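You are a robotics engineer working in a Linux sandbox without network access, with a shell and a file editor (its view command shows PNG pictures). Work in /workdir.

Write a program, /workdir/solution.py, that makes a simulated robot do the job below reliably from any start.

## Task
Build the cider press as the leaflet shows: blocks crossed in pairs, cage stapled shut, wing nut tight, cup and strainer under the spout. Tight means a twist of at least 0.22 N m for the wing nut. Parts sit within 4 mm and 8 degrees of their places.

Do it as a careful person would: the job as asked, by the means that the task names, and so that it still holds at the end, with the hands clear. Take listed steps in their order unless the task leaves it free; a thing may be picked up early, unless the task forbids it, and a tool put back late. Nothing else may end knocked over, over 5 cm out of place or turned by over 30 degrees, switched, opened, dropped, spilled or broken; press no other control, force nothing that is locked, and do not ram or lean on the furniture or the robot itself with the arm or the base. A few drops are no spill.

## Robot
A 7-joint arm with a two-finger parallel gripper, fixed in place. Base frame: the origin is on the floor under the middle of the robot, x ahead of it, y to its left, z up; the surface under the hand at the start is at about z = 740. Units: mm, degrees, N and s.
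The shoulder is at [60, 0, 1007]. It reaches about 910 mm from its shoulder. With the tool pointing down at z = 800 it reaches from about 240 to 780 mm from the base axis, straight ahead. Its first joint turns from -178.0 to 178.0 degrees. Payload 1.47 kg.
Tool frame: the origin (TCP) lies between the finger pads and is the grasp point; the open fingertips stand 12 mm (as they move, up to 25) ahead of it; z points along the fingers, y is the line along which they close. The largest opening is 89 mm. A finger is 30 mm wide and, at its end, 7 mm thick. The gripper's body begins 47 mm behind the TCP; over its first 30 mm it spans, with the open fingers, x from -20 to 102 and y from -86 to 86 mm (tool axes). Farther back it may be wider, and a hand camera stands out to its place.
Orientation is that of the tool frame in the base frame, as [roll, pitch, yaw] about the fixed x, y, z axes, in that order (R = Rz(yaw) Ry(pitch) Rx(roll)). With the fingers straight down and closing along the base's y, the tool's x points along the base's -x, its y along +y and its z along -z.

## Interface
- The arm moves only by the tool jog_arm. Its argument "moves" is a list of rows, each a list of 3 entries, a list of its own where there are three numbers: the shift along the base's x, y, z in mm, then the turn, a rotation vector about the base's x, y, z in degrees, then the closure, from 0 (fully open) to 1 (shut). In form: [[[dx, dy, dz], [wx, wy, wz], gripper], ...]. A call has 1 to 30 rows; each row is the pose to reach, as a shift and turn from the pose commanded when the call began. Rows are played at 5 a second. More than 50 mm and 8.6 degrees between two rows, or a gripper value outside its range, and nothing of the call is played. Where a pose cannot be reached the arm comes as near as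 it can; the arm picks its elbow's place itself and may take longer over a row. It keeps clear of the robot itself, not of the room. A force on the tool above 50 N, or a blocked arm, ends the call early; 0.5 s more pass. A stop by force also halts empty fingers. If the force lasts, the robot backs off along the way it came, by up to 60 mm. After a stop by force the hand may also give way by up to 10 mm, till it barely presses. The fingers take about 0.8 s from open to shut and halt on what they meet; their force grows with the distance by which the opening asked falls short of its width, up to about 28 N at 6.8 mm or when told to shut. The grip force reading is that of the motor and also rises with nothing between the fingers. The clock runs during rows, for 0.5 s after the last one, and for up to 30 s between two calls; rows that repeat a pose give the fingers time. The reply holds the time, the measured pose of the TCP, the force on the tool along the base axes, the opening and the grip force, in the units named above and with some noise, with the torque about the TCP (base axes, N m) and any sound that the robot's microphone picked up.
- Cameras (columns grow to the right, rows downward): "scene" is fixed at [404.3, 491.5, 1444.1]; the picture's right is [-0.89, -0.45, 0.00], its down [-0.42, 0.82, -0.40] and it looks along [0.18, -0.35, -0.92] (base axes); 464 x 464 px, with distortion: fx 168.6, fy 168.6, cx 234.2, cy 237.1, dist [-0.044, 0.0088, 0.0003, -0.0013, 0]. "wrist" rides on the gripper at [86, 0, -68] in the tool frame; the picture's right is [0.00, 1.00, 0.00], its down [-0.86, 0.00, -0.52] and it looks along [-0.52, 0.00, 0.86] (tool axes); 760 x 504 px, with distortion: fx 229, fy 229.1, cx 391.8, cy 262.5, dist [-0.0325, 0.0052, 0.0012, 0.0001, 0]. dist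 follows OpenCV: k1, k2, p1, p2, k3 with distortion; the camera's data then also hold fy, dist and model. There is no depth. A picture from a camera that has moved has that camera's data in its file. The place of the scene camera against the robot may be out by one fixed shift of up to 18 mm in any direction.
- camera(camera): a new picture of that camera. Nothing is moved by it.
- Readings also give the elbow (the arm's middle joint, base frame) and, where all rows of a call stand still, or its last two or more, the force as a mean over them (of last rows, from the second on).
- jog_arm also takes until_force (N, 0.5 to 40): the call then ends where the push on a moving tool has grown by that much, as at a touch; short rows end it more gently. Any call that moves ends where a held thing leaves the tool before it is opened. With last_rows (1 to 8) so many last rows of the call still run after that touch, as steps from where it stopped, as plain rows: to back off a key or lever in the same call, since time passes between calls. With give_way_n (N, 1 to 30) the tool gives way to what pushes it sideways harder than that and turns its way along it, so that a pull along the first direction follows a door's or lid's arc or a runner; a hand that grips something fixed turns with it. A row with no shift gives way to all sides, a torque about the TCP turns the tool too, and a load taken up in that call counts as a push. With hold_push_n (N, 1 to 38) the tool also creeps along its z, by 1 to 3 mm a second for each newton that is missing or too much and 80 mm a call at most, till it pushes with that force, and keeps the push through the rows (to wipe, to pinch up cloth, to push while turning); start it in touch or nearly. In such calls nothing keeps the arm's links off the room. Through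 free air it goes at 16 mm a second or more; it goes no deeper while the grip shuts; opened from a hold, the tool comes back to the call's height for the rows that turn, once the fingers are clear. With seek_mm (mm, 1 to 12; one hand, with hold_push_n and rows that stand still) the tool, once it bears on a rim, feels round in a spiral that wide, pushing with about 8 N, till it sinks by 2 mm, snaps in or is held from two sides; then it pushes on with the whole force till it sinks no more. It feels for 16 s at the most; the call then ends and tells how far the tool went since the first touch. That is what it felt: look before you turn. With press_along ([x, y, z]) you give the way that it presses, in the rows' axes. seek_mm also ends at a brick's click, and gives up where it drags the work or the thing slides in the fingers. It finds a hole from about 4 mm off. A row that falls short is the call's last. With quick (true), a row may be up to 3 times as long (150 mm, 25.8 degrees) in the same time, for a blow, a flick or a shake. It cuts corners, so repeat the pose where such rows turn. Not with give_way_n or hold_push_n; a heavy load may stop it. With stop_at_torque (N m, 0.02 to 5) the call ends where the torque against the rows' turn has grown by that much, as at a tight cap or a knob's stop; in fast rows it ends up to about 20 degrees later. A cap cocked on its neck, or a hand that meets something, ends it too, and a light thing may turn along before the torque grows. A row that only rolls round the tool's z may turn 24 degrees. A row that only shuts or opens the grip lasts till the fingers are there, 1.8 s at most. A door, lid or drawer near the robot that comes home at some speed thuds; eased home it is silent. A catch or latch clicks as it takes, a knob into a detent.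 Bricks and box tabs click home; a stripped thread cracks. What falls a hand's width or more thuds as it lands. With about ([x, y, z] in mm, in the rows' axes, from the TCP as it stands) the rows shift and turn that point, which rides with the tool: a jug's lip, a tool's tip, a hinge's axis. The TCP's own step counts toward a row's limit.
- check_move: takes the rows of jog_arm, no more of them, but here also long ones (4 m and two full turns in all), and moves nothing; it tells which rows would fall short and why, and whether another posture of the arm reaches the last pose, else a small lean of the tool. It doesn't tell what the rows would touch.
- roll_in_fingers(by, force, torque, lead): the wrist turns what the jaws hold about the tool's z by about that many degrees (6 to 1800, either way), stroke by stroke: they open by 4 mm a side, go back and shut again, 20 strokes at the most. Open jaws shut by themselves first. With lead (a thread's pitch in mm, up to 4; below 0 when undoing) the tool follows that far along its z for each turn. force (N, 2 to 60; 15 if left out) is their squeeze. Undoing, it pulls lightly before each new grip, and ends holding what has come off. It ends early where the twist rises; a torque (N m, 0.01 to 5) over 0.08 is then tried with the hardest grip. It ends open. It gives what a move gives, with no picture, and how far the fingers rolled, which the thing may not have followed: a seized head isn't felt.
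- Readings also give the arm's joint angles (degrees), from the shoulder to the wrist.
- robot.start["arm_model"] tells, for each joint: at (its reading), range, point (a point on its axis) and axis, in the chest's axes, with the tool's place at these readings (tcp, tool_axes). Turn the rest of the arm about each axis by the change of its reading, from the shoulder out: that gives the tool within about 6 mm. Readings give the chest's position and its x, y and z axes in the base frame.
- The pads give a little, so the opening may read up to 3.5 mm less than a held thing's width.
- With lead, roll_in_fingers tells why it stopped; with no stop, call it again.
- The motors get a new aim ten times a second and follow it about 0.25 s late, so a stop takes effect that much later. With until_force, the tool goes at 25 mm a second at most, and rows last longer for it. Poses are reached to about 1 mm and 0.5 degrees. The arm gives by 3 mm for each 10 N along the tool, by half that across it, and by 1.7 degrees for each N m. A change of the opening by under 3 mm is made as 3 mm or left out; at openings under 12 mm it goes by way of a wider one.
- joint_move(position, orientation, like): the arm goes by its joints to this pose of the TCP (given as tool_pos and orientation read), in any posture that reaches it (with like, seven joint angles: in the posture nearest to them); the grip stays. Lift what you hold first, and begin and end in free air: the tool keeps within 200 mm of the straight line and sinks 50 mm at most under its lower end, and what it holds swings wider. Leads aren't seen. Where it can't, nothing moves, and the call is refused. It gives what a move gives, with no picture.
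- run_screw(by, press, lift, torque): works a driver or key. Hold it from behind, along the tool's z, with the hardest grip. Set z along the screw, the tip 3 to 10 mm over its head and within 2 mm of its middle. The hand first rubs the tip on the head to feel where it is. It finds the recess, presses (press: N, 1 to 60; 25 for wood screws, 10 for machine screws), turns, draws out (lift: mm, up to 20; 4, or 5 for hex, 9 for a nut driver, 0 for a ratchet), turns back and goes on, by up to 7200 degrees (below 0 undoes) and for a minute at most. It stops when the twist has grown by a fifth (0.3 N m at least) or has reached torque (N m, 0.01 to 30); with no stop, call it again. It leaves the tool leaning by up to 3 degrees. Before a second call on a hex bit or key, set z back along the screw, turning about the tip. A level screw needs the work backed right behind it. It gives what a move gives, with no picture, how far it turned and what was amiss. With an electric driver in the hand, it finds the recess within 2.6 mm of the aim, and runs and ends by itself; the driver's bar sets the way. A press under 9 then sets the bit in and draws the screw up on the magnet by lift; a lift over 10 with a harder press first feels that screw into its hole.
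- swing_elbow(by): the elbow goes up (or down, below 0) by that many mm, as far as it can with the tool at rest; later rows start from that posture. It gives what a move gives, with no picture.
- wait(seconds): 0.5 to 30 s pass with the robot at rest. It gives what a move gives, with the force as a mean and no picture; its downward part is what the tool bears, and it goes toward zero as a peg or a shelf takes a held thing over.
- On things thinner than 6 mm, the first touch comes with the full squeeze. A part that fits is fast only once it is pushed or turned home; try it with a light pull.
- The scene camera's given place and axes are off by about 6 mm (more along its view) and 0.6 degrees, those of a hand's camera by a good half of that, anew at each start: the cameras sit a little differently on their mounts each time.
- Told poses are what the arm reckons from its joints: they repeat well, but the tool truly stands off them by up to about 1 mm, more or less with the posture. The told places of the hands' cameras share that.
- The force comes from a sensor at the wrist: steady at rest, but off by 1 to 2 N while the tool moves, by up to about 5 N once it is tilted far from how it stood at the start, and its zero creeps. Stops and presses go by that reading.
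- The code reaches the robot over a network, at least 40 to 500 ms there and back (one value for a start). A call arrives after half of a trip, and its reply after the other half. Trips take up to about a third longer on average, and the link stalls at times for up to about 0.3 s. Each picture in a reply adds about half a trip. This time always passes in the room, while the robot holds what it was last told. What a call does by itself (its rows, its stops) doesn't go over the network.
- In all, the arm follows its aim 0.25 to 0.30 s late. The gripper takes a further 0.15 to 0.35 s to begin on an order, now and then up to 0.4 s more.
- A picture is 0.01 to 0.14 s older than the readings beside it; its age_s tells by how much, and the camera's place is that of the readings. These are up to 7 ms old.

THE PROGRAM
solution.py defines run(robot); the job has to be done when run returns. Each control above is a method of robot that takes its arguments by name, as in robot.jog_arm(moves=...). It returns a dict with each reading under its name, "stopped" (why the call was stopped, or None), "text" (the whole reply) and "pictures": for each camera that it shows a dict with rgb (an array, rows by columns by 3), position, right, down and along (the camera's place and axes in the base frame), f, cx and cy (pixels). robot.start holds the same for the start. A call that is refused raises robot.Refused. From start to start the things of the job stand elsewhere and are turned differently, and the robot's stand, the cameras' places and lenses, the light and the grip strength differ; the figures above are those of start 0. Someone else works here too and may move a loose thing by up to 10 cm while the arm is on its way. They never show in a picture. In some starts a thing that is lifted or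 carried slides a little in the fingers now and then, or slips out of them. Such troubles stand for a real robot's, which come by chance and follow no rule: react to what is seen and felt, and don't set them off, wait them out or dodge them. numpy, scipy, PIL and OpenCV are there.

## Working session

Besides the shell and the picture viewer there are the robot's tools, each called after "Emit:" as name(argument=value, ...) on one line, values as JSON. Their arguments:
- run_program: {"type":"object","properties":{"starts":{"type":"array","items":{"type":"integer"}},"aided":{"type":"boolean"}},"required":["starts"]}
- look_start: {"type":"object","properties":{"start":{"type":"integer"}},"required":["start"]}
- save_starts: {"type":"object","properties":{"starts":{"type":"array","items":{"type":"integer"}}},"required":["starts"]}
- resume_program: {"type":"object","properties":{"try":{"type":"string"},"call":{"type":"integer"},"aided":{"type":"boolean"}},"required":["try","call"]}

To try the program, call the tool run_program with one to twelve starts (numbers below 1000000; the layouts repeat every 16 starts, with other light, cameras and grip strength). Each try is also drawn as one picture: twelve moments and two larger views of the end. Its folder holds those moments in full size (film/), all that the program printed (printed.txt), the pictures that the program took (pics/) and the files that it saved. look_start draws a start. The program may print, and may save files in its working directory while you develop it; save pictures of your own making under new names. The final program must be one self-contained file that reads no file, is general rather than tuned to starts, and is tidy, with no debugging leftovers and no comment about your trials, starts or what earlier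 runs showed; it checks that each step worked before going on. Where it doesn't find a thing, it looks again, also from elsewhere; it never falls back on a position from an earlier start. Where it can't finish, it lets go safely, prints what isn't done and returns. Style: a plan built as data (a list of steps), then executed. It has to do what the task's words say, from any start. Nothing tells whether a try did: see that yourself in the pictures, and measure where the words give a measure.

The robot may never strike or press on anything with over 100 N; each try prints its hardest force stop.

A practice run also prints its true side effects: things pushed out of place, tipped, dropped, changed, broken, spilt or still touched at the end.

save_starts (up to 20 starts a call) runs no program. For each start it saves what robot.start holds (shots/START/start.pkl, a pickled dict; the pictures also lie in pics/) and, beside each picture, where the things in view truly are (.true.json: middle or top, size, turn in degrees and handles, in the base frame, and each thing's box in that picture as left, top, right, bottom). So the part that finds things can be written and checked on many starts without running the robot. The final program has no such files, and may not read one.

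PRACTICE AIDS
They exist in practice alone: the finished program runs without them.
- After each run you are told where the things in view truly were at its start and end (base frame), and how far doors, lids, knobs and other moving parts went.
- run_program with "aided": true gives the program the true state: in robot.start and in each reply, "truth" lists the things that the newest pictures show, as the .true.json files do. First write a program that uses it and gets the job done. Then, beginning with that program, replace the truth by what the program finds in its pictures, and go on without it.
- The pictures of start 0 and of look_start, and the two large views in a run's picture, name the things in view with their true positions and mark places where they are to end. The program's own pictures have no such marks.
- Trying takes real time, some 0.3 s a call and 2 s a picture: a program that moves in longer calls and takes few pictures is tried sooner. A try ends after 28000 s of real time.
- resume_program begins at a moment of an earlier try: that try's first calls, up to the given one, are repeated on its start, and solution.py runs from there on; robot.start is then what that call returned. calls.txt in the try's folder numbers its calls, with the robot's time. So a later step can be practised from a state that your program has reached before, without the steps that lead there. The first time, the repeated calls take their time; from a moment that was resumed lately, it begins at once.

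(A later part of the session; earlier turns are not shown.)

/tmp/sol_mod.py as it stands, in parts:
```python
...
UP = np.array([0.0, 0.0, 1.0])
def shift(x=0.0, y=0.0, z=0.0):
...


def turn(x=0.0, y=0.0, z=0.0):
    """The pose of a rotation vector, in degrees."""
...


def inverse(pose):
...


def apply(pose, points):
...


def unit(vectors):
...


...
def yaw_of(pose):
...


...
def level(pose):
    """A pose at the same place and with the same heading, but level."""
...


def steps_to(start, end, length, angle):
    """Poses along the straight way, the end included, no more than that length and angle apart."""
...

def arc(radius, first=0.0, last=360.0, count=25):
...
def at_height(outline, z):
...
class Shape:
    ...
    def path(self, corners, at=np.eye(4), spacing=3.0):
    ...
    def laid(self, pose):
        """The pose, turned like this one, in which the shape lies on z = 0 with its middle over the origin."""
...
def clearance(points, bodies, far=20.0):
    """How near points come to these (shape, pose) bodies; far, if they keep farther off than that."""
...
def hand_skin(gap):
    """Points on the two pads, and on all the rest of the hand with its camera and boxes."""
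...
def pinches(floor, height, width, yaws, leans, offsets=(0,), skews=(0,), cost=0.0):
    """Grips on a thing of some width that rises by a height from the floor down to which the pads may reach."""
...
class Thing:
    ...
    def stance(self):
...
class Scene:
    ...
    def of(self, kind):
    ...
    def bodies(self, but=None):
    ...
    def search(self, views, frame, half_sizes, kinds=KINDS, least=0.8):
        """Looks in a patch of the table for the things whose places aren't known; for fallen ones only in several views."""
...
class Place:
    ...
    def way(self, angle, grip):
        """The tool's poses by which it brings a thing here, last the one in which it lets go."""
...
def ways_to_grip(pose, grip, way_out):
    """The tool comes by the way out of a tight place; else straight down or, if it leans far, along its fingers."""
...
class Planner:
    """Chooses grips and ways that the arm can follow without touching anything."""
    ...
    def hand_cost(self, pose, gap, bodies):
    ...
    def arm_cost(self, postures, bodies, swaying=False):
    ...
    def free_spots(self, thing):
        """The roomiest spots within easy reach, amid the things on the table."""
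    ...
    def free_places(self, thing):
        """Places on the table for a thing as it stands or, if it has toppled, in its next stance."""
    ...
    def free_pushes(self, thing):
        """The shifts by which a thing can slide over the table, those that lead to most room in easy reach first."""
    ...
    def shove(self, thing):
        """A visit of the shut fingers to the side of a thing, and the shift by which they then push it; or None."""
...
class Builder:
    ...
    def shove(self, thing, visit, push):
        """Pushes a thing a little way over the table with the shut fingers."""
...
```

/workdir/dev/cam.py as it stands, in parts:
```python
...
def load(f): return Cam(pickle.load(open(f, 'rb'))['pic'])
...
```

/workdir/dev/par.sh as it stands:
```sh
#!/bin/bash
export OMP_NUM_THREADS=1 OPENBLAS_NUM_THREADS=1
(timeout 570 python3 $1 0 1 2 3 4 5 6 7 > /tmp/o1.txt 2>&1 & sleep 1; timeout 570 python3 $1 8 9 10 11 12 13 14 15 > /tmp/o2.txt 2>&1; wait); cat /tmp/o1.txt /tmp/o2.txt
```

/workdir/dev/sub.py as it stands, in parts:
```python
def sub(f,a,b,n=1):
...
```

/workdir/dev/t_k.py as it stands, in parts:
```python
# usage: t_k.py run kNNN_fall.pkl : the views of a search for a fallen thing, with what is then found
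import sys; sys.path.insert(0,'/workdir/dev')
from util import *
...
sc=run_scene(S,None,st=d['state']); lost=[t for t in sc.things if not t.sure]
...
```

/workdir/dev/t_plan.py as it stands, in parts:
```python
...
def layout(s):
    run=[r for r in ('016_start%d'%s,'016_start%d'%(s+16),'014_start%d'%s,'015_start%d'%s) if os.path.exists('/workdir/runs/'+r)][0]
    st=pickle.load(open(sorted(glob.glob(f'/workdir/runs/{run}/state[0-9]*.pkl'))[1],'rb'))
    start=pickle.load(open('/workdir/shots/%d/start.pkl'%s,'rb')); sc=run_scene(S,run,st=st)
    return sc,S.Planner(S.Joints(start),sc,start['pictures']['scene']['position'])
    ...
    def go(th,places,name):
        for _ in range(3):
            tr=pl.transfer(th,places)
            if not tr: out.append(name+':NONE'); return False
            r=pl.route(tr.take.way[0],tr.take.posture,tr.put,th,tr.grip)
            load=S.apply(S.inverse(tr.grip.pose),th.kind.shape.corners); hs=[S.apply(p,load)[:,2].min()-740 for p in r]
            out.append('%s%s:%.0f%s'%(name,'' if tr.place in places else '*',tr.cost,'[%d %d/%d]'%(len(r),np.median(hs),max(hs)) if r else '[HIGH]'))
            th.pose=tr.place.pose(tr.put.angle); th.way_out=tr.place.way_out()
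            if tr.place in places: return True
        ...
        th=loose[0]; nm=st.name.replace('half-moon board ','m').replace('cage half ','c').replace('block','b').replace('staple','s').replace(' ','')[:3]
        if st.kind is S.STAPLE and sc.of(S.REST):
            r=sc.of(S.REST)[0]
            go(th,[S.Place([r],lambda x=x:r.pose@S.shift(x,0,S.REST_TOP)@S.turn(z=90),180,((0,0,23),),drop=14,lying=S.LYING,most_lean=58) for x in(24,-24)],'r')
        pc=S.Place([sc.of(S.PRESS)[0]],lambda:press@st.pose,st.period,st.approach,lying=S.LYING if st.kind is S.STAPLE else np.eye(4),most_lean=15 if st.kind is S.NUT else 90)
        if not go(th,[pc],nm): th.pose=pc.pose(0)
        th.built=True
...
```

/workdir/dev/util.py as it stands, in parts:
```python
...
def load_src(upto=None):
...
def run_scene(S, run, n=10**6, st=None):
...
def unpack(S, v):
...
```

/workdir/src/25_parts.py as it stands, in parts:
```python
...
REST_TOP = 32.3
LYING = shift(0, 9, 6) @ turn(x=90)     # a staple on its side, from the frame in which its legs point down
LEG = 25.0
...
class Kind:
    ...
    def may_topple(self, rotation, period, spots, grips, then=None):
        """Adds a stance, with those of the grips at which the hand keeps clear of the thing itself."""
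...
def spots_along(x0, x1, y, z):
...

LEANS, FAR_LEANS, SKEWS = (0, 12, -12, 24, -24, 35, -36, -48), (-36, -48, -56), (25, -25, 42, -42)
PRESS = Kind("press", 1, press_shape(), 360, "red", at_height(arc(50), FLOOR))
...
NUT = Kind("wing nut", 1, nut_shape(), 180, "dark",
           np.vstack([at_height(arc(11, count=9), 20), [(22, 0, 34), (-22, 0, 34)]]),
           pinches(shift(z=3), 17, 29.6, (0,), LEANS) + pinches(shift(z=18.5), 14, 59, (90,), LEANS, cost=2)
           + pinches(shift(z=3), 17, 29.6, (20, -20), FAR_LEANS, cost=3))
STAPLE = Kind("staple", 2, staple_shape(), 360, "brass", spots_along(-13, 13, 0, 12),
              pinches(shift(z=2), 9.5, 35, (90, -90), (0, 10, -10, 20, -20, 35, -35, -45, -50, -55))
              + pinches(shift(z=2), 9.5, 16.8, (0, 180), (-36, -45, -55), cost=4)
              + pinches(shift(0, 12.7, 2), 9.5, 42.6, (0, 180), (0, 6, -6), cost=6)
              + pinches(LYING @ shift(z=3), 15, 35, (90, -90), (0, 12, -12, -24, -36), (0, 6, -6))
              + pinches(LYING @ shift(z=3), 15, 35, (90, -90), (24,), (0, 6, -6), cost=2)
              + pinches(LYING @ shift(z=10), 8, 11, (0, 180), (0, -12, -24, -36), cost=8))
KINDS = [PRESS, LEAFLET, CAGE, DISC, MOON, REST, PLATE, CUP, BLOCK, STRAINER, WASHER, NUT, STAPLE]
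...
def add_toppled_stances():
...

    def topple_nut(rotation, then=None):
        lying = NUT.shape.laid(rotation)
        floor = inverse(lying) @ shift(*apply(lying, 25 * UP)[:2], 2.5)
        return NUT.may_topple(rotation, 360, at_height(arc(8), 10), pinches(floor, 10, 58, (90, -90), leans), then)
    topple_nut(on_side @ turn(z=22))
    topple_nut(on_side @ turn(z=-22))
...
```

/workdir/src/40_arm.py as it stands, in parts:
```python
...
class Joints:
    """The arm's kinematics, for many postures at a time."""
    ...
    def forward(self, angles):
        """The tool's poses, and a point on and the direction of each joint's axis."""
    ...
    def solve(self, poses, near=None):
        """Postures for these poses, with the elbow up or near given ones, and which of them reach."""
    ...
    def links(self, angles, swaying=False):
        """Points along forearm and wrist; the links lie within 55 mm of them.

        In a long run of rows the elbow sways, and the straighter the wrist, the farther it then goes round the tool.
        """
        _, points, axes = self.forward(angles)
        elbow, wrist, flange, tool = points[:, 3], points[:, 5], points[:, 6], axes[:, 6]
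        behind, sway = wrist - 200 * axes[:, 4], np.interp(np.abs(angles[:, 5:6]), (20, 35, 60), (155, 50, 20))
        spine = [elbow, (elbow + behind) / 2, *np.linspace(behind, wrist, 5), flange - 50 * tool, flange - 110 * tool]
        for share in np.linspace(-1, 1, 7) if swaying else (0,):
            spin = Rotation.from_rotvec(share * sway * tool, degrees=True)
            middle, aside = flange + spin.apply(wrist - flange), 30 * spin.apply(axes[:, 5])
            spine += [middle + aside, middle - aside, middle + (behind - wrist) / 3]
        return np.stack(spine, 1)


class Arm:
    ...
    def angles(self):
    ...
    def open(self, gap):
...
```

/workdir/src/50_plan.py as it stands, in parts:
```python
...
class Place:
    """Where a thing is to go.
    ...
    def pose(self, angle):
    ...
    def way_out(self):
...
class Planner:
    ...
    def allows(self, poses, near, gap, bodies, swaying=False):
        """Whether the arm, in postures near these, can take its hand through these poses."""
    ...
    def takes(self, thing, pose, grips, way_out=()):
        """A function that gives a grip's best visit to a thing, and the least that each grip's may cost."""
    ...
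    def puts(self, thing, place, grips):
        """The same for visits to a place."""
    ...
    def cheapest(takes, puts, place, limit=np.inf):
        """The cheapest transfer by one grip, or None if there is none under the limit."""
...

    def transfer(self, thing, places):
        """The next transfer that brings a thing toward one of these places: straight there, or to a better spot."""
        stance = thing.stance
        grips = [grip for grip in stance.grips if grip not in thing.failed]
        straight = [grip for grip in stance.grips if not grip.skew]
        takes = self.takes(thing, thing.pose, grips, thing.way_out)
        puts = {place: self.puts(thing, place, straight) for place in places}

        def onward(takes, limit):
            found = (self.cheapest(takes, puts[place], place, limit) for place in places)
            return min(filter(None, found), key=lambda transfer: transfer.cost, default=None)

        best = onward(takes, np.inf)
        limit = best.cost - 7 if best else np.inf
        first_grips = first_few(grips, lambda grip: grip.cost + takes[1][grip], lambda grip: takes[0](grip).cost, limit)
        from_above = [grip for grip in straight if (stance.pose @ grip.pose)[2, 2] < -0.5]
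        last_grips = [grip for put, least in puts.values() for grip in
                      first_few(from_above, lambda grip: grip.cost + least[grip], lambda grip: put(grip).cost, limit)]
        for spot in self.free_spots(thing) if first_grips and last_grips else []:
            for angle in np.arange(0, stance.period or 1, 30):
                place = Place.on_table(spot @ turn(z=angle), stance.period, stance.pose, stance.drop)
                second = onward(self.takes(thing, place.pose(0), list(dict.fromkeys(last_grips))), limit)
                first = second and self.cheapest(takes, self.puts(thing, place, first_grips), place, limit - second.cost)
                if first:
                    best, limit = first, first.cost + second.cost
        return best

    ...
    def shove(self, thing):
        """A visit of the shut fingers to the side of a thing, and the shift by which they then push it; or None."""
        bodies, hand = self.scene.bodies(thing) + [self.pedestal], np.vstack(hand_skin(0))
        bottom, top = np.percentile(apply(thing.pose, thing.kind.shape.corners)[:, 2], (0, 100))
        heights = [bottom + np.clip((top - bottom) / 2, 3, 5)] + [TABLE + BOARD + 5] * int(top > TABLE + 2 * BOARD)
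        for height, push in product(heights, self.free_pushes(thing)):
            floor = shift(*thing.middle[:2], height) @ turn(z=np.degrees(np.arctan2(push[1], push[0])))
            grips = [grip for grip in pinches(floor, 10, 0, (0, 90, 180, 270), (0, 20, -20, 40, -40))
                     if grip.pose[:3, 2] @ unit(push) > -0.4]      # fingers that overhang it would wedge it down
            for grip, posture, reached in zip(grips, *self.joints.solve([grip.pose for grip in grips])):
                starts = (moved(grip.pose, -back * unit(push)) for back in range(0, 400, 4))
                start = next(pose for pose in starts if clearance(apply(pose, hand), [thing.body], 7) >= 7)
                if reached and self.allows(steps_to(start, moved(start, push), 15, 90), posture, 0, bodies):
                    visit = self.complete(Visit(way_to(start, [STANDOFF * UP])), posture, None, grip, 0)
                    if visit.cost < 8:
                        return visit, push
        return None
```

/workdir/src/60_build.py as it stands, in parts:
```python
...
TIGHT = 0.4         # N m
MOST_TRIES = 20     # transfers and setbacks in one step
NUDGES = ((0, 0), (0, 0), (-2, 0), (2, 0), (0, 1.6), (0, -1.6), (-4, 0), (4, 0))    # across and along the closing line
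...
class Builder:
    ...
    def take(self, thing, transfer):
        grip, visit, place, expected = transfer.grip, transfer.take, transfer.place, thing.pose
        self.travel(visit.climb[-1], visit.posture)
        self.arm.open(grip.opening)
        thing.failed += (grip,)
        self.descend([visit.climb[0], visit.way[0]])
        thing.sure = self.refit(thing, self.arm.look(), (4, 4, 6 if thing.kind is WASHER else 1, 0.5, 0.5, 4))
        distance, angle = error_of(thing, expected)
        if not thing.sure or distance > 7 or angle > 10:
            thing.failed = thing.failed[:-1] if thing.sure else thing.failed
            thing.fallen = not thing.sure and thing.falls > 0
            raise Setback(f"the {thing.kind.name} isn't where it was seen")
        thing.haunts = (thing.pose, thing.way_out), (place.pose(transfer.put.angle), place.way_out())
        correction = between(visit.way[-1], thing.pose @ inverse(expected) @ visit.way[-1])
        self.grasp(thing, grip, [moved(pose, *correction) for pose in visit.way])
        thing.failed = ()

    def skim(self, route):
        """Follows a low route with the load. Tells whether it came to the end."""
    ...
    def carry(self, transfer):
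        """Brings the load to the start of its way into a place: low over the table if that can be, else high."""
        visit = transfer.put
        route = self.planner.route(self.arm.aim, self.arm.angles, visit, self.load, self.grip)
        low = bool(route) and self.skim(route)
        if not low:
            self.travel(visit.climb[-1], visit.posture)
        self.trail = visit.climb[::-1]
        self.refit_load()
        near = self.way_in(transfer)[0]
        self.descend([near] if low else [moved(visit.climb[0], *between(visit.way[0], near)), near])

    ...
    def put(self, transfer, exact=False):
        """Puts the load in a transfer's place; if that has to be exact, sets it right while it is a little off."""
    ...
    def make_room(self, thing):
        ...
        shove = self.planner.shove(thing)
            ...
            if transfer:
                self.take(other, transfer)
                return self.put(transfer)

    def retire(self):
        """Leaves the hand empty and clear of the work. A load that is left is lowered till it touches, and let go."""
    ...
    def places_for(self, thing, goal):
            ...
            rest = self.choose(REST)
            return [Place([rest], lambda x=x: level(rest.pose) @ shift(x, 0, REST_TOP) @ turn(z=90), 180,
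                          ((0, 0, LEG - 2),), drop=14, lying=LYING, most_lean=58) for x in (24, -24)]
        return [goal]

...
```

```bash
cd /workdir; awk '/^\[296\]/,/^\[325\]/' runs/021_start52/log.txt | cut -c1-260; python3 dev/grips.py 018 019 021 | tail -40
```

```text
[296]   found block [508.2 308.6 750.8] stance 2 up [-0. 10.  0.] 
[296]  take block [506.3 318.4 750.8] 11 lean 12 -> -78 skew 0 w 20 cost 4.4 RELAY
[300]    jog_arm {'until_force': 10} [562.  318.8 837. ] F [-0.6  0.   0.1] gap 42.0 
[301]    locate block [-0.7 -0.  -0.4] [-0.1  0.1 -0.3] sup 0.96
[302]    jog_arm {'until_force': 8} [547.2 314.9 769.1] F [-0.7  0.  -0.1] gap 42.0 
[304]   gap 20.1 of 20
[304]   route 31 [95, 74, 75, 75, 84, 98, 112, 124, 132, 133, 132]
[306]    swing_elbow {'by': 60} [517.5 324.2 832.7] F [-0.5  0.1 -0.5] gap 20.1 
[308]    swing_elbow {'by': 60} [503.4 324.8 872.5] F [-0.6  0.2 -0.5] gap 20.1 
[310]    swing_elbow {'by': 60} [503.1 323.5 871.3] F [-0.8  0.3 -0.5] gap 20.1 
[310]   skim True q [   3.2   72.8   28.    47.7   32.7  114.3 -124.7]
[311]    held block [-0.3  0.1 -0.1] [ 0.1 -0.2  0. ] 
[312]    jog_arm {'until_force': 10} [507.  323.9 861.4] F [-0.6  0.  -0.7] gap 20.1 stopped in row 6: the arm was blocked (forearm on something outside); the commanded pose is now the measured one
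[312] SETBACK in carry : the arm was held up on its way down
[312]   route 35 [140, 134, 134, 128, 116, 103, 89, 78, 74, 74, 82, 116]
[314]    swing_elbow {'by': 60} [480.2 358.  848.8] F [-0.4  0.  -0.6] gap 20.1 
[317]    swing_elbow {'by': 60} [495.9 332.4 857.2] F [-0.6  0.1 -0.7] gap 20.1 
[317]   skim True q [ 52.8  22.7 -17.3 107.1   8.6  51.5  31.3]
[318]    held block [-0.1  0.  -0.1] [-0.  -0.4 -0.2] 
[319]    jog_arm {'until_force': 10} [495.9 332.3 857.3] F [-0.6 -0.1 -0.8] gap 20.1 
[320]    held block [-0.1  0.  -0.1] [-0.1 -0.4 -0.2] 
[322]    jog_arm {'until_force': 8} [493.5 334.1 788.4] F [-0.7 -0.1 -0.6] gap 20.1 
[322]   lowered, short by [ 0.9 -0.4  0.2] [ 0.5  0.  -0.3] offset [-1.2  0.3  0.4]
[324]  LOSE block [492.4 334.2 856.8] t=677
[325]   placed off [ 33.9  -9.8 -20.8] [-89.8   9.2  -9.2]
('block', 20.0, 0, '') [3, 13] 018.30[247] 019.33[149] 019.33[250] 019.33[262] 019.33[274] 019.33[286]
('block', 22.0, 0, '') [183, 2] 019.37[134] 021.51[156]
('block', 22.0, 25, 48) [3, 0]
('block', 22.0, 42, 36) [4, 0]
('cage half', 11.4, 0, '') [58, 0]
('cup', 54.0, 0, '') [29, 0]
('drain disc', 27.6, 0, '') [28, 0]
('half-moon board', 19.2, 0, '') [59, 1] 021.48[63]
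('half-moon board', 19.2, 25, 48) [2, 0]
('half-moon board', 19.2, 42, 36) [0, 2] 019.34[84] 021.50[84]
('half-moon board', 19.2, 42, 48) [1, 1] 021.50[96]
('half-moon board', 19.2, 42, 56) [0, 1] 021.50[108]
('pressure plate', 31.4, 0, '') [23, 0]
('staple', 35.0, 0, '') [140, 0]
('staple', 35.0, 20, 36) [0, 1] 019.37[375]
('staple', 42.6, 0, 20) [0, 2] 019.37[389] 019.37[403]
('staple', 42.6, 0, 6) [2, 0]
('strainer', 58.0, 0, '') [23, 0]
('washer', 35.2, 0, '') [25, 0]
('wing nut', 29.6, 0, '') [19, 0]
('wing nut', 59.0, 0, '') [5, 0]
```

```bash
cd /workdir; cp -r src src_021; cat > /tmp/p5.py <<'EOF'
import sys; sys.path.insert(0,'/workdir/dev')
from sub import sub
# slots only where the staple can go on from
sub('src/50_plan.py','''    def transfer(self, thing, places):''','''    def leads_on(self, thing, place, goal):
        """Whether a thing that is left in a place can be brought from there to its goal."""
        grips = thing.kind.grips
        return bool(self.cheapest(self.takes(thing, place.pose(0), grips, place.way_out()),
                                  self.puts(thing, goal, grips), goal))

    def transfer(self, thing, places):''')
sub('src/60_build.py','''            return [Place([rest], lambda x=x: level(rest.pose) @ shift(x, 0, REST_TOP) @ turn(z=90), 180,
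                          ((0, 0, LEG - 2),), drop=14, lying=LYING, most_lean=58) for x in (24, -24)]
''','''            slots = [Place([rest], lambda x=x: level(rest.pose) @ shift(x, 0, REST_TOP) @ turn(z=90), 180,
                           ((0, 0, LEG - 2),), drop=14, lying=LYING, most_lean=58) for x in (24, -24)]
            return [slot for slot in slots if self.planner.leads_on(thing, slot, goal)] or [goal]
''')
sub('src/25_parts.py','''              + pinches(LYING @ shift(z=3), 15, 35, (90, -90), (24,), (0, 6, -6), cost=2)
              + pinches(LYING @ shift(z=10), 8, 11, (0, 180), (0, -12, -24, -36), cost=8))''','''              + pinches(LYING @ shift(z=3), 15, 35, (90, -90), (24, -48), (0, 6, -6), cost=2)
              + pinches(LYING @ shift(z=10), 8, 11, (0, 180), (0, -12, -24, -36, -48), cost=8))''')
sub('src/25_parts.py','(25, -25, 42, -42)','(25, -25, 34, -34, 42, -42)')
sub('src/25_parts.py','''    def topple_nut(rotation, then=None):
        lying = NUT.shape.laid(rotation)
        floor = inverse(lying) @ shift(*apply(lying, 25 * UP)[:2], 2.5)
        return NUT.may_topple(rotation, 360, at_height(arc(8), 10), pinches(floor, 10, 58, (90, -90), leans), then)
''','''    def floor_under(kind, rotation, point):
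        lying = kind.shape.laid(rotation)
        return inverse(lying) @ shift(*apply(lying, point)[:2], 2.5)

    for rotation in (turn(x=30), turn(x=60), on_side):      # with its legs propped up, or on its head
        STAPLE.may_topple(rotation, 360, spots_along(-13, 13, 0, 6),
                          pinches(floor_under(STAPLE, rotation, 6 * UP), 12, 35, (90, -90), leans))

    def topple_nut(rotation, then=None):
        grips = pinches(floor_under(NUT, rotation, 25 * UP), 10, 58, (90, -90), leans)
        return NUT.may_topple(rotation, 360, at_height(arc(8), 10), grips, then)
''')
sub('src/60_build.py','''            thing.failed = thing.failed[:-1] if thing.sure else thing.failed
            thing.fallen = not thing.sure and thing.falls > 0
''','''            if thing.falls:
                thing.sure, thing.fallen = False, True
            elif thing.sure:        # it has been moved, through no fault of the grip
                thing.failed = thing.failed[:-1]
''')
sub('src/60_build.py','''                self.take(other, transfer)
                return self.put(transfer)
''','''                self.take(other, transfer)
                return self.put(transfer)
        thing.sure, thing.fallen = False, True      # perhaps it doesn't lie as it seemed to
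''')
sub('src/60_build.py','MOST_TRIES = 20 ','MOST_TRIES = 40 ')
sub('src/60_build.py','''        low = bool(route) and self.skim(route)
''','''        low = (bool(route) and self.skim(route)
               and self.planner.allows(visit.way, self.arm.angles, self.grip.width, self.scene.bodies(self.load)))
''')
sub('src/40_arm.py','''        behind, sway = wrist - 200 * axes[:, 4], np.interp(np.abs(angles[:, 5:6]), (20, 35, 60), (155, 50, 20))
        spine = [elbow, (elbow + behind) / 2, *np.linspace(behind, wrist, 5), flange - 50 * tool, flange - 110 * tool]
        for share in np.linspace(-1, 1, 7) if swaying else (0,):
            spin = Rotation.from_rotvec(share * sway * tool, degrees=True)
            middle, aside = flange + spin.apply(wrist - flange), 30 * spin.apply(axes[:, 5])
            spine += [middle + aside, middle - aside, middle + (behind - wrist) / 3]
''','''        behind, stray = wrist - 200 * axes[:, 4], np.interp(np.abs(angles[:, 5:6]), (20, 35, 60), (155, 50, 20))
        forearm, spine = [elbow, (elbow + behind) / 2, *np.linspace(behind, wrist, 5)], [flange - 50 * tool, flange - 110 * tool]
        for share in np.linspace(-1, 1, 7) if swaying else (0,):
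            sway = Rotation.from_rotvec(share * 35 * unit(wrist - self.shoulder), degrees=True)
            spin = Rotation.from_rotvec(share * stray * tool, degrees=True)
            middle, aside = flange + spin.apply(wrist - flange), 30 * spin.apply(axes[:, 5])
            spine += [wrist + sway.apply(point - wrist) for point in forearm]
            spine += [middle + aside, middle - aside, middle + (behind - wrist) / 3]
''')
EOF
python3 /tmp/p5.py; cat > dev/t_52.py <<'EOF'
import sys; sys.path.insert(0,'/workdir/dev')
from util import *
S=load_src(); np.set_printoptions(precision=0,suppress=True,linewidth=190)
st=pickle.load(open('/workdir/shots/4/start.pkl','rb')); J=S.Joints(st); sc=run_scene(S,'021_start52',300)
q=np.array([[3.2,72.8,28.,47.7,32.7,114.3,-124.7]]); T,P,A=J.forward(q); print(T[0][:3,3],T[0][:3,2]*100); print(P[0])
T[0,2,3]=861; q,ok=J.solve(T,q); print(q)
for p in J.links(q)[0]: print(p,min([(round(S.clearance(p[None],[t.body],300)),t.kind.name) for t in sc.things]),end='; ')
q2,ok=J.solve(T); print('\n',q2,ok,S.clearance(J.links(q2)[0],sc.bodies(),200),S.clearance(J.links(q2,True)[0],sc.bodies(),200))
print([len(s.grips) for s in S.STAPLE.stances])
EOF
python3 dev/t_52.py; cat dev/t_k.py; python3 dev/t_k.py 021_start47 k456_fall.pkl | tail -20
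```

```text
[503. 323. 871.] [-85.  49. -21.]
[[  60.   -0. 1007.]
 [  60.   -0. 1007.]
 [ 339.   16. 1094.]
 [ 352.   41. 1049.]
 [ 673.  153.  965.]
 [ 673.  153.  965.]
 [ 630.  250.  902.]]
[[   3.   74.   28.   47.   32.  114. -125.]]
[672. 226. 902.] (127, 'cage half'); [723. 197. 915.] (101, 'cage half'); [ 352.   42. 1043.] (103, 'block'); [ 432.   59. 1042.] (66, 'press'); [ 511.   76. 1042.] (90, 'press'); [ 552.   95. 1020.] (101, 'block'); [592. 115. 998.] (85, 'block'); [633. 134. 977.] (122, 'press'); [674. 154. 955.] (122, 'cage half'); [678. 171. 979.] (146, 'cage half'); [669. 136. 931.] (98, 'cage half'); [619. 128. 984.] (111, 'block'); 
 [[  15.   72.    0.   45.   54.  122. -132.]] [ True] 102.86851655945651 63.19100867951258
[84, 12, 12, 12]
# usage: t_k.py run kNNN_fall.pkl : the views of a search for a fallen thing, with what is then found
import sys; sys.path.insert(0,'/workdir/dev')
from util import *
S=load_src(); np.set_printoptions(precision=1,suppress=True,linewidth=190)
d=pickle.load(open(f'/workdir/runs/{sys.argv[1]}/{sys.argv[2]}','rb')); views=[unpack(S,v) for v in d['views']]
sc=run_scene(S,None,st=d['state']); lost=[t for t in sc.things if not t.sure]
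for t in lost:
    t.fallen=True; t.haunts=next((h for n,h in d['haunts'] if n==t.kind.name),())
print('lost',[(t.kind.name,t.middle) for t in lost])
_c=S.Scene.candidates
def cands(s,kind,lying,chart,least,fallen):
    for m,p in _c(s,kind,lying,chart,least,fallen):
        print('   cand %.2f'%m,kind.name,S.apply(p,kind.shape.middle),round(S.yaw_of(p)),'stance',kind.stances.index(kind.stance_at(p))); yield m,p
S.Scene.candidates=cands
sc.search(views,d['frame'],d['half'],list({t.kind for t in lost}))
print('found',[(t.kind.name,t.middle,t.sure) for t in lost])
ims=[]
for v in views[:4]:
    im=draw(S,v,[t.body for t in sc.things if t.kind is not S.WALL and t not in lost],1,(0,255,0))
    for t in lost:
        p,_=S.visible_edges(*t.body,v,[])
        for u in v.project(S.apply(t.pose,p)): cv2.circle(im,tuple(int(round(a)) for a in u),0,(0,0,255),-1)
    ims.append(im)
sheet(ims,2)
lost [('staple', array([ 688. , -294.6,  746. ]))]
   cand 0.96 staple [ 730.2 -161.3  751.9] -85 stance 0
   cand 1.02 staple [ 727.9 -161.8  760.1] -87 stance 1
   cand 1.19 staple [ 730.1 -162.6  754.6] -89 stance 1
   cand 0.81 staple [ 707.4 -163.2  754.5] 94 stance 1
   cand 0.88 staple [ 709.9 -163.4  757.4] 93 stance 2
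found [('staple', array([ 730.1, -162.6,  754.6]), True)]
```

```bash
cd /workdir; cat > /tmp/p6.py <<'EOF'
import sys; sys.path.insert(0,'/workdir/dev')
from sub import sub
sub('src/40_arm.py','''        forearm, spine = [elbow, (elbow + behind) / 2, *np.linspace(behind, wrist, 5)], [flange - 50 * tool, flange - 110 * tool]
''','''        forearm = [*np.linspace(elbow, behind, 3), *np.linspace(behind, wrist, 5)[1:],
                   *(point + side * axes[:, 3] for point in np.linspace(elbow, behind, 4) for side in (-45, 45))]
        spine = [flange - 50 * tool, flange - 110 * tool]
''')
EOF
python3 /tmp/p6.py; python3 dev/t_52.py | tail -4 | cut -c1-700; cat > dev/t_47.py <<'EOF'
import sys; sys.path.insert(0,'/workdir/dev')
from util import *
S=load_src(); np.set_printoptions(precision=1,suppress=True,linewidth=190)
def lean(p): return round(-np.degrees(np.arcsin(p[2,0])))
d=pickle.load(open('/workdir/runs/021_start47/k456_fall.pkl','rb')); views=[unpack(S,v) for v in d['views']]
sc=run_scene(S,None,st=d['state']); th=[t for t in sc.things if not t.sure][0]; th.fallen=True
sc.search(views,d['frame'],d['half'],[S.STAPLE]); print(th.middle,th.pose[2,:3],S.apply(th.pose,S.STAPLE.shape.corners)[:,2].min())
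start=pickle.load(open('/workdir/shots/15/start.pkl','rb')); pl=S.Planner(S.Joints(start),sc,start['pictures']['scene']['position'])
tr=pl.transfer(th,pl.free_places(th)); print(tr and (tr.cost,lean(tr.take.way[-1]),lean(tr.put.way[-1])))
sh=pl.shove(th); print(sh and (sh[1],lean(sh[0].way[-1])))
EOF
python3 dev/t_47.py
python3 - <<'EOF'
import sys; sys.path.insert(0,'/workdir/dev')
from sub import sub
sub('dev/t_plan.py',"""        if st.kind is S.STAPLE and sc.of(S.REST):
            r=sc.of(S.REST)[0]
            go(th,[S.Place([r],lambda x=x:r.pose@S.shift(x,0,S.REST_TOP)@S.turn(z=90),180,((0,0,23),),drop=14,lying=S.LYING,most_lean=58) for x in(24,-24)],'r')
""","")
sub('dev/t_plan.py',"""        if not go(th,[pc],nm)""","""        if st.kind is S.STAPLE and sc.of(S.REST):
            r=sc.of(S.REST)[0]; sl=[S.Place([r],lambda x=x:r.pose@S.shift(x,0,S.REST_TOP)@S.turn(z=90),180,((0,0,23),),drop=14,lying=S.LYING,most_lean=58) for x in(24,-24)]
            sl=[p for p in sl if pl.leads_on(th,p,pc)]; go(th,sl,'r%d'%len(sl))
        if not go(th,[pc],nm)""")
sub('dev/t_plan.py',"""('016_start%d'%s,""","""('021_start%d'%(s+32),'021_start%d'%(s+48),'019_start%d'%(s+32),'018_start%d'%(s+32),'016_start%d'%s,""")
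sub('dev/t_plan.py',"'[%d %d/%d]'%(len(r),np.median(hs),max(hs)) if r","'' if r")
EOF
bash dev/par.sh dev/t_plan.py
```

```text
[[   3.   74.   28.   47.   32.  114. -125.]]
[672. 226. 902.] (127, 'cage half'); [723. 197. 915.] (101, 'cage half'); [ 352.   42. 1043.] (103, 'block'); [ 432.   59. 1042.] (66, 'press'); [ 511.   76. 1042.] (90, 'press'); [ 552.   95. 1020.] (101, 'block'); [592. 115. 998.] (85, 'block'); [633. 134. 977.] (122, 'press'); [674. 154. 955.] (122, 'cage half'); [ 361.    3. 1023.] (83, 'block'); [ 344.   81. 1063.] (124, 'block'); [ 414.   14. 1022.] (44, 'press'); [ 397.   92. 1063.] (109, 'press'); [ 466.   25. 1022.] (34, 'press'); [ 450.  104. 1062.] (105, 'press'); [ 519.   36. 1021.] (68, 'press'); [ 503.  115. 1062.] (123, 'block'); [678. 171. 979.] (146, 'cage half'); [669. 136. 931.] (98, 'cage half'); [619. 128. 984.] (111, 'b
 [[  15.   72.    0.   45.   54.  122. -132.]] [ True] 62.99965271729863 29.28912201507157
[84, 12, 12, 12]
[ 730.1 -162.6  754.6] [-0.   0.5  0.9] 740.1804939277725
None
None
0 30s dra:2 m1:3 m2:3 b1:1 b2:1 b3:1 b4:1 b5:2 b6:2 c1:4 c2:3 r2:8 s1:1 r2*:0 r2:5 s2:0 pre:0 was:0 win:0 cup:0 str:0
1 36s dra:2 m1:3 m2:5 b1:1 b2:1 b3:1 b4:1 b5:1 b6:1 c1:3 c2:4 r2*:0 r2:5 s1:1 r2*:0 r2:4 s2:1 pre:0 was:0 win:2 cup*:2 cup:0 str:0
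2 37s dra:2 m1:3 m2*:8 m2:3 b1:1 b2:1 b3:1 b4:1 b5:1 b6:1 c1:3 c2:4 r2:11 s1:0 r2*:0 r2:6 s2:0 pre:0 was:0 win:0 cup*:9 cup:0 str:0
3 21s dra:2 m1:3 m2*:0 m2:3 b1:1 b2:1 b3:1 b4:2 b5:2 b6:1 c1:3 c2:3 r2*:0 r2:5 s1:1 r2:7 s2:0 pre:0 was:0 win:0 cup:0 str:0
4 19s dra:2 m1:3 m2:3 b1:1 b2:1 b3:1 b4:1 b5:1 b6:4 c1:3 c2:8 r2:6 s1:1 r2:6 s2:0 pre:0 was:0 win:0 cup:2 str:0
5 40s dra:2 m1:4 m2:3 b1:1 b2:1 b3:1 b4:1 b5:1 b6:1 c1:3 c2*:4 c2:3 r2:6 s1:3 r2*:7 r2:4 s2:5 pre:0 was:0 win*:3 win:0 cup:0 str:2
6 24s dra:2 m1:3 m2:3 b1:1 b2:1 b3:1 b4:1 b5:1 b6:1 c1:5 c2:3 r2:5 s1:1 r2:7 s2:4[HIGH] pre:0 was:0 win:1 cup:0 str:0
7 26s dra:2 m1:3 m2*:10 m2:3 b1:3 b2:1 b3:1 b4:2 b5:1 b6:1 c1:3 c2:3 r2:7 s1:1 r2*:0 r2:5 s2:0 pre:0 was:0 win:0 cup*:2 cup:0 str:0
8 34s dra:2 m1:4 m2:3 b1:1 b2:1 b3:1 b4:1 b5:1 b6:1 c1:3 c2:3 r2*:0 r2:4 s1:1 r2*:0 r2:4 s2:1 pre:0 was:0 win:0 cup:0 str:0
9 27s dra:2 m1:3 m2:3 b1:1 b2:1 b3:1 b4:1 b5:1 b6*:7 b6:1 c1:4 c2:3 r2:6 s1:1 r2*:0 r2:4 s2:0 pre:1 was:0 win:2 cup:0 str:0
10 48s dra:2 m1:3 m2:3 b1:1 b2:1 b3:1 b4:1 b5*:7 b5:1 b6:2 c1:3 c2:3 r2:10 s1:1 r2*:0 r2:7 s2:0 pre:0 was:0 win:0 cup:13 str:6
11 27s dra:2 m1:3 m2:3 b1:1 b2:1 b3:2 b4:1 b5:1 b6:5 c1:3 c2:3 r2*:0 r2:4 s1:1 r2*:0 r2:4 s2:0 pre:0 was:0 win:3 cup:2 str:0
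12 31s dra:2 m1:3 m2:3 b1:1 b2:1 b3:1 b4:2 b5:1 b6:2 c1:3 c2*:8 c2:3 r2:4 s1:3 r2*:4[HIGH] r2:3 s2:1 pre:2 was:0 win:0 cup:0 str:0
13 35s dra:2 m1:3 m2:7 b1:1 b2:1 b3:1 b4:1 b5*:6 b5:1 b6*:8 b6:1 c1:4 c2:9 r2:6 s1:1 r2*:0 r2:5 s2:0 pre:0 was:0 win:0 cup:6 str:0
14 25s dra:2 m1:3 m2:3 b1:1 b2:1 b3:1 b4:1 b5:1 b6:1 c1:3 c2:3 r2*:0 r2:5 s1:1 r2:6 s2:1 pre:0 was:0 win:0 cup*:7 cup:0 str:0
15 22s dra:2 m1:3 m2:3 b1:1 b2:1 b3:1 b4:1 b5:1 b6:6 c1:4 c2:3 r2*:1 r2:4 s1:1 r2*:0 r2:4 s2:0 pre:0 was:0 win:2 cup:1 str:0
```

```bash
cd /workdir; cat > /tmp/p7.py <<'EOF'
import sys; sys.path.insert(0,'/workdir/dev')
from sub import sub
sub('src/25_parts.py','pinches(floor_under(STAPLE, rotation, 6 * UP), 12, 35, (90, -90), leans))','pinches(floor_under(STAPLE, rotation, 6 * UP), 12, 35, (90, -90), leans, (0, 8, -8)))')
sub('src/25_parts.py','''              + pinches(shift(z=2), 9.5, 16.8''','''              + pinches(shift(z=2), 9.5, 35, (90, -90), (0, 10, -10), (9, -9), cost=5)
              + pinches(shift(z=2), 9.5, 16.8''')
sub('src/50_plan.py','''            grips = [grip for grip in pinches(floor, 10, 0, (0, 90, 180, 270), (0, 20, -20, 40, -40))
                     if grip.pose[:3, 2] @ unit(push) > -0.4]      # fingers that overhang it would wedge it down
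''','''            grips = (pinches(floor, 10, 0, (0, 90, 180, 270), (0, 20, -20, 40, -40))
                     + pinches(floor, 10, 0, (90, 270), (0, 20, -20), (18, -18)))
            grips = [grip for grip in grips if grip.pose[:3, 2] @ unit(push) > -0.4]    # none that overhang and wedge it
''')
EOF
python3 /tmp/p7.py; python3 dev/t_47.py; bash dev/build.sh dev/log.py
```

```text
[ 730.1 -162.6  754.6] [-0.   0.5  0.9] 740.1804939277725
None
None
2315 solution.py
```

```bash
cd /workdir; cat >> dev/t_47.py <<'EOF'
print([(t.kind.name,t.pose[:3,3],round(S.yaw_of(t.pose),1)) for t in sc.things if t.kind in (S.LEAFLET,S.CUP,S.REST)], len(pl.free_spots(th)), len(pl.free_pushes(th)))
takes,least=pl.takes(th,th.pose,th.stance.grips)
for g in th.stance.grips:
    p=th.pose@g.pose
    print(lean(p),round(S.yaw_of(p)),'%.1f %.1f'%(least[g],takes(g).cost if least[g]<np.inf else np.inf),[(t.kind.name[:4],*[round(S.clearance(S.apply(p,x),[t.body],15)) for x in S.hand_skin(g.opening)]) for t in sc.things if t is not th and S.clearance(S.apply(p,np.vstack(S.hand_skin(g.opening))),[t.body],8)<8],end=' | ')
EOF
python3 dev/t_47.py | sed 's/np.float64//g'
```

```text
[ 730.1 -162.6  754.6] [-0.   0.5  0.9] 740.1804939277725
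None
None
[('leaflet', array([ 738.6, -338.5,  740.5]), (2.0)), ('staple rest', array([ 630.8, -422.2,  741.1]), (-0.1)), ('cup', array([ 377.5, -199.9,  740.2]), (122.3))] 4 13
0 1 0.0 inf [('leaf', -2, -38)] | 0 1 0.0 inf [('leaf', -7, -45)] | 0 1 0.0 inf [('leaf', 5, -32)] | -20 1 0.0 inf [('leaf', 1, 4)] | -20 1 0.0 inf [('leaf', -6, -3)] | -20 1 0.0 inf [('leaf', 8, 11)] | -45 1 7.3 inf [('leaf', 5, 15)] | -45 1 6.9 inf [('leaf', -2, 9)] | -45 1 7.8 inf [] | -50 1 11.0 inf [('leaf', 7, 15)] | -50 1 10.6 inf [('leaf', 0, 11)] | -50 1 11.3 inf [] | -55 1 13.8 inf [('pres', 15, 8), ('leaf', 8, 15)] | -55 1 13.5 inf [('leaf', 1, 12)] | -55 1 14.0 inf [('pres', 15, 6)] | 35 1 inf inf [('leaf', 4, -59)] | 35 1 inf inf [('leaf', -3, -58)] | 35 1 inf inf [('leaf', 10, -59)] | 0 -179 inf inf [('leaf', -2, 6)] | 0 -179 inf inf [('leaf', 5, 13)] | 0 -179 inf inf [('leaf', -7, -1)] | -20 -179 inf inf [('leaf', 2, -20)] | -20 -179 inf inf [('leaf', 10, -14)] | -20 -179 inf inf [('leaf', -5, -27)] | -45 -179 inf inf [('leaf', -1, -53)] | -45 -179 inf inf [('leaf', 6, -53)] | -45 -179 inf inf [('leaf', -7, -54)] | -50 -179 inf inf [('leaf', -3, -56)] | -50 -179 inf inf [('leaf', 4, -55)] | -50 -179 inf inf [('leaf', -9, -59)] | -55 -179 inf inf [('leaf', -5, -62)] | -55 -179 inf inf [('leaf', 2, -60)] | -55 -179 inf inf [('leaf', -11, -65)] | 35 -179 1.1 inf [('pres', 15, 0), ('leaf', 3, 14)] | 35 -179 1.3 inf [('pres', 15, 0)] | 35 -179 0.9 inf [('pres', 15, 0), ('leaf', -4, 7)] | 
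```

```bash
cd /workdir; cat > /tmp/d.py <<'EOF'
exec(open('/workdir/dev/t_47.py').read().split("tr=pl.transfer")[0])
g=th.stance.grips[5]; way=S.ways_to_grip(th.pose,g,())[0]; bodies=sc.bodies(th)+[pl.pedestal]
print([pl.hand_cost(p,g.opening,bodies) for p in S.steps_to(way[0],way[1],20,90)], [S.apply(way[1],x)[:,2].min() for x in S.hand_skin(g.opening)])
q=pl.joints.solve([way[-1]])[0]; print(q,pl.arm_cost(q,bodies))
for p in pl.joints.links(q)[0]: print(p,min([(round(S.clearance(p[None],[t.body],300)),t.kind.name) for t in sc.things]))
for push in pl.free_pushes(th): print(push,end='')
EOF
python3 /tmp/d.py
```

```text
[ 730.1 -162.6  754.6] [-0.   0.5  0.9] 740.1804939277725
[0.0, 0.0, 0.0, np.float64(0.08774125549285541)] [np.float64(745.2461480714019), np.float64(756.4377766344968)]
[[-14.6  41.9   0.   97.6  14.1  21.7 -27.5]] inf
[ 639.3 -163.8  958.5] (96, 'cage half')
[ 618.8 -164.1 1014.9] (85, 'cage half')
[ 287.2  -59.  1190. ] (221, 'press')
[ 360.5  -78.1 1160.9] (173, 'press')
[ 433.8  -97.1 1131.9] (144, 'press')
[ 465.3 -105.2 1093.8] (105, 'press')
[ 496.7 -113.4 1055.8] (96, 'press')
[ 528.1 -121.5 1017.7] (78, 'block')
[ 559.5 -129.7  979.7] (47, 'cage half')
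[ 275.9 -102.6 1190. ] (243, 'press')
[ 298.5  -15.5 1190. ] (202, 'press')
[ 324.8 -115.3 1170.6] (200, 'press')
[ 347.4  -28.2 1170.7] (183, 'press')
[ 373.7 -128.  1151.2] (173, 'press')
[ 396.3  -40.9 1151.3] (163, 'press')
[ 422.5 -140.7 1131.8] (149, 'press')
[ 445.2  -53.5 1131.9] (144, 'press')
[ 572.2 -102.9  984.4] (45, 'block')
[ 546.8 -156.5  975. ] (57, 'cage half')
[ 517.6 -118.8 1030.4] (90, 'block')
[ 0. 75.  0.][-65.  -37.5   0. ][-53. -53.   0.][-19.4  72.4   0. ][-37.5 -65.    0. ][-72.4 -19.4   0. ][-65.   37.5   0. ][-53.  53.   0.][-72.4  19.4   0. ][-75.   0.   0.][-37.5  65.    0. ][-19.4 -72.4   0. ][ -0. -75.   0.]
```

```bash
cd /workdir; cat > /tmp/p8.py <<'EOF'
import sys; sys.path.insert(0,'/workdir/dev')
from sub import sub
sub('src/50_plan.py','''        for height, push in product(heights, self.free_pushes(thing)):
            floor = shift(*thing.middle[:2], height) @ turn(z=np.degrees(np.arctan2(push[1], push[0])))
            grips = (pinches(floor, 10, 0, (0, 90, 180, 270), (0, 20, -20, 40, -40))
                     + pinches(floor, 10, 0, (90, 270), (0, 20, -20), (18, -18)))
''','''        for height, aside, push in product(heights, (0, 16, -16), self.free_pushes(thing)):
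            floor = shift(*thing.middle[:2], height) @ turn(z=np.degrees(np.arctan2(push[1], push[0]))) @ shift(y=aside)
            grips = pinches(floor, 10, 0, (0, 90, 180, 270), (0, 20, -20, 40, -40))
''')
EOF
python3 /tmp/p8.py; time python3 dev/t_47.py | head -3; bash dev/par.sh dev/t_mc2.py
```

```text
[ 730.1 -162.6  754.6] [-0.   0.5  0.9] 740.1804939277725
None
(array([ 0., 75.,  0.]), 0)
Still running in the background as job /tmp/bash_jobs.1000/e812baadde7d (pid 9351).
real	0m17.339s
user	0m21.291s
sys	0m0.240s
```

```bash
cd /workdir; cat /tmp/bash_jobs.1000/e812baadde7d/stdout | tail -40; cat /tmp/bash_jobs.1000/e812baadde7d/stderr | tail; wc -l src/*.py
```

```text
[ 730.1 -162.6  754.6] [-0.   0.5  0.9] 740.1804939277725
None
(array([ 0., 75.,  0.]), 0)
0 blo0/11/5 r587:NOSHOVE(2) sta3/54/94 r583:s0(0s)s0(0s)s0(0s)s0(0s) sta1/92/17 r388:s20(0s)ok
1 blo0/78/17 r426:NOSHOVE(5)
2
3 blo1/53/5 r482:NOSHOVE(1) sta3/59/200 r528:s0(0s)s0(0s)s0(0s)s0(0s) sta2/0/200 r489:s39(1s)ok
4 blo1/73/133 r229:s-39(1s)ok blo2/24/3 r547:NOSHOVE(1) sta3/102/200 r638:s0(0s)s0(0s)s0(0s)s0(0s) win3/1/22 r346:s20(0s)ok
5 cag4/64/99 r327:s-20(1s)s0(1s)s0(0s)ok sta0/3/22 r587:s0(0s)ok sta3/37/200 r561:s0(0s)s0(0s)s0(0s)s0(0s)
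7 blo0/63/3 r552:NOSHOVE(4) sta3/64/44 r304:s0(0s)s0(0s)s0(0s)s0(0s) was0/3/200 r481:s39(1s)ok
8 blo0/4/7 r379:NOSHOVE(3) blo1/7/170 r279:s0(4s)s-39(0s)ok cag5/17/55 r401:s39(3s)s20(1s)ok
9 sta3/55/200 r649:s0(0s)s0(0s)s0(0s)s0(0s) cup2/9/200 r596:s20(1s)ok
10 blo0/7/3 r557:NOSHOVE(11) cag4/24/150 r502:s0(0s)ok
11 cag5/2/200 r365:s39(6s)s20(5s)s0(1s)ok win4/62/113 r643:s0(0s)ok str0/3/200 r262:s-39(1s)s-19(3s)ok
12 blo0/1/28 r566:s-39(1s)s-39(1s)ok blo0/42/33 r735:s0(1s)NOSHOVE(10) cag5/37/159 r697:s0(3s)s-20(2s)s20(1s)s0(0s) sta2/90/200 r760:s-39(0s)NOSHOVE(24)
13 blo0/7/5 r239:s-20(1s)s-20(1s)s-39(1s)s-20(1s) cag3/6/100 r198:s-20(1s)ok sta0/1/150 r492:s0(1s)ok cup2/27/200 r388:s39(1s)ok

real	0m17.339s
user	0m21.291s
sys	0m0.240s
   222 src/10_geometry.py
    89 src/20_hand.py
   283 src/25_parts.py
   344 src/30_vision.py
   123 src/35_scene.py
   210 src/40_arm.py
   395 src/50_plan.py
    37 src/55_steps.py
   508 src/60_build.py
  2211 total
```

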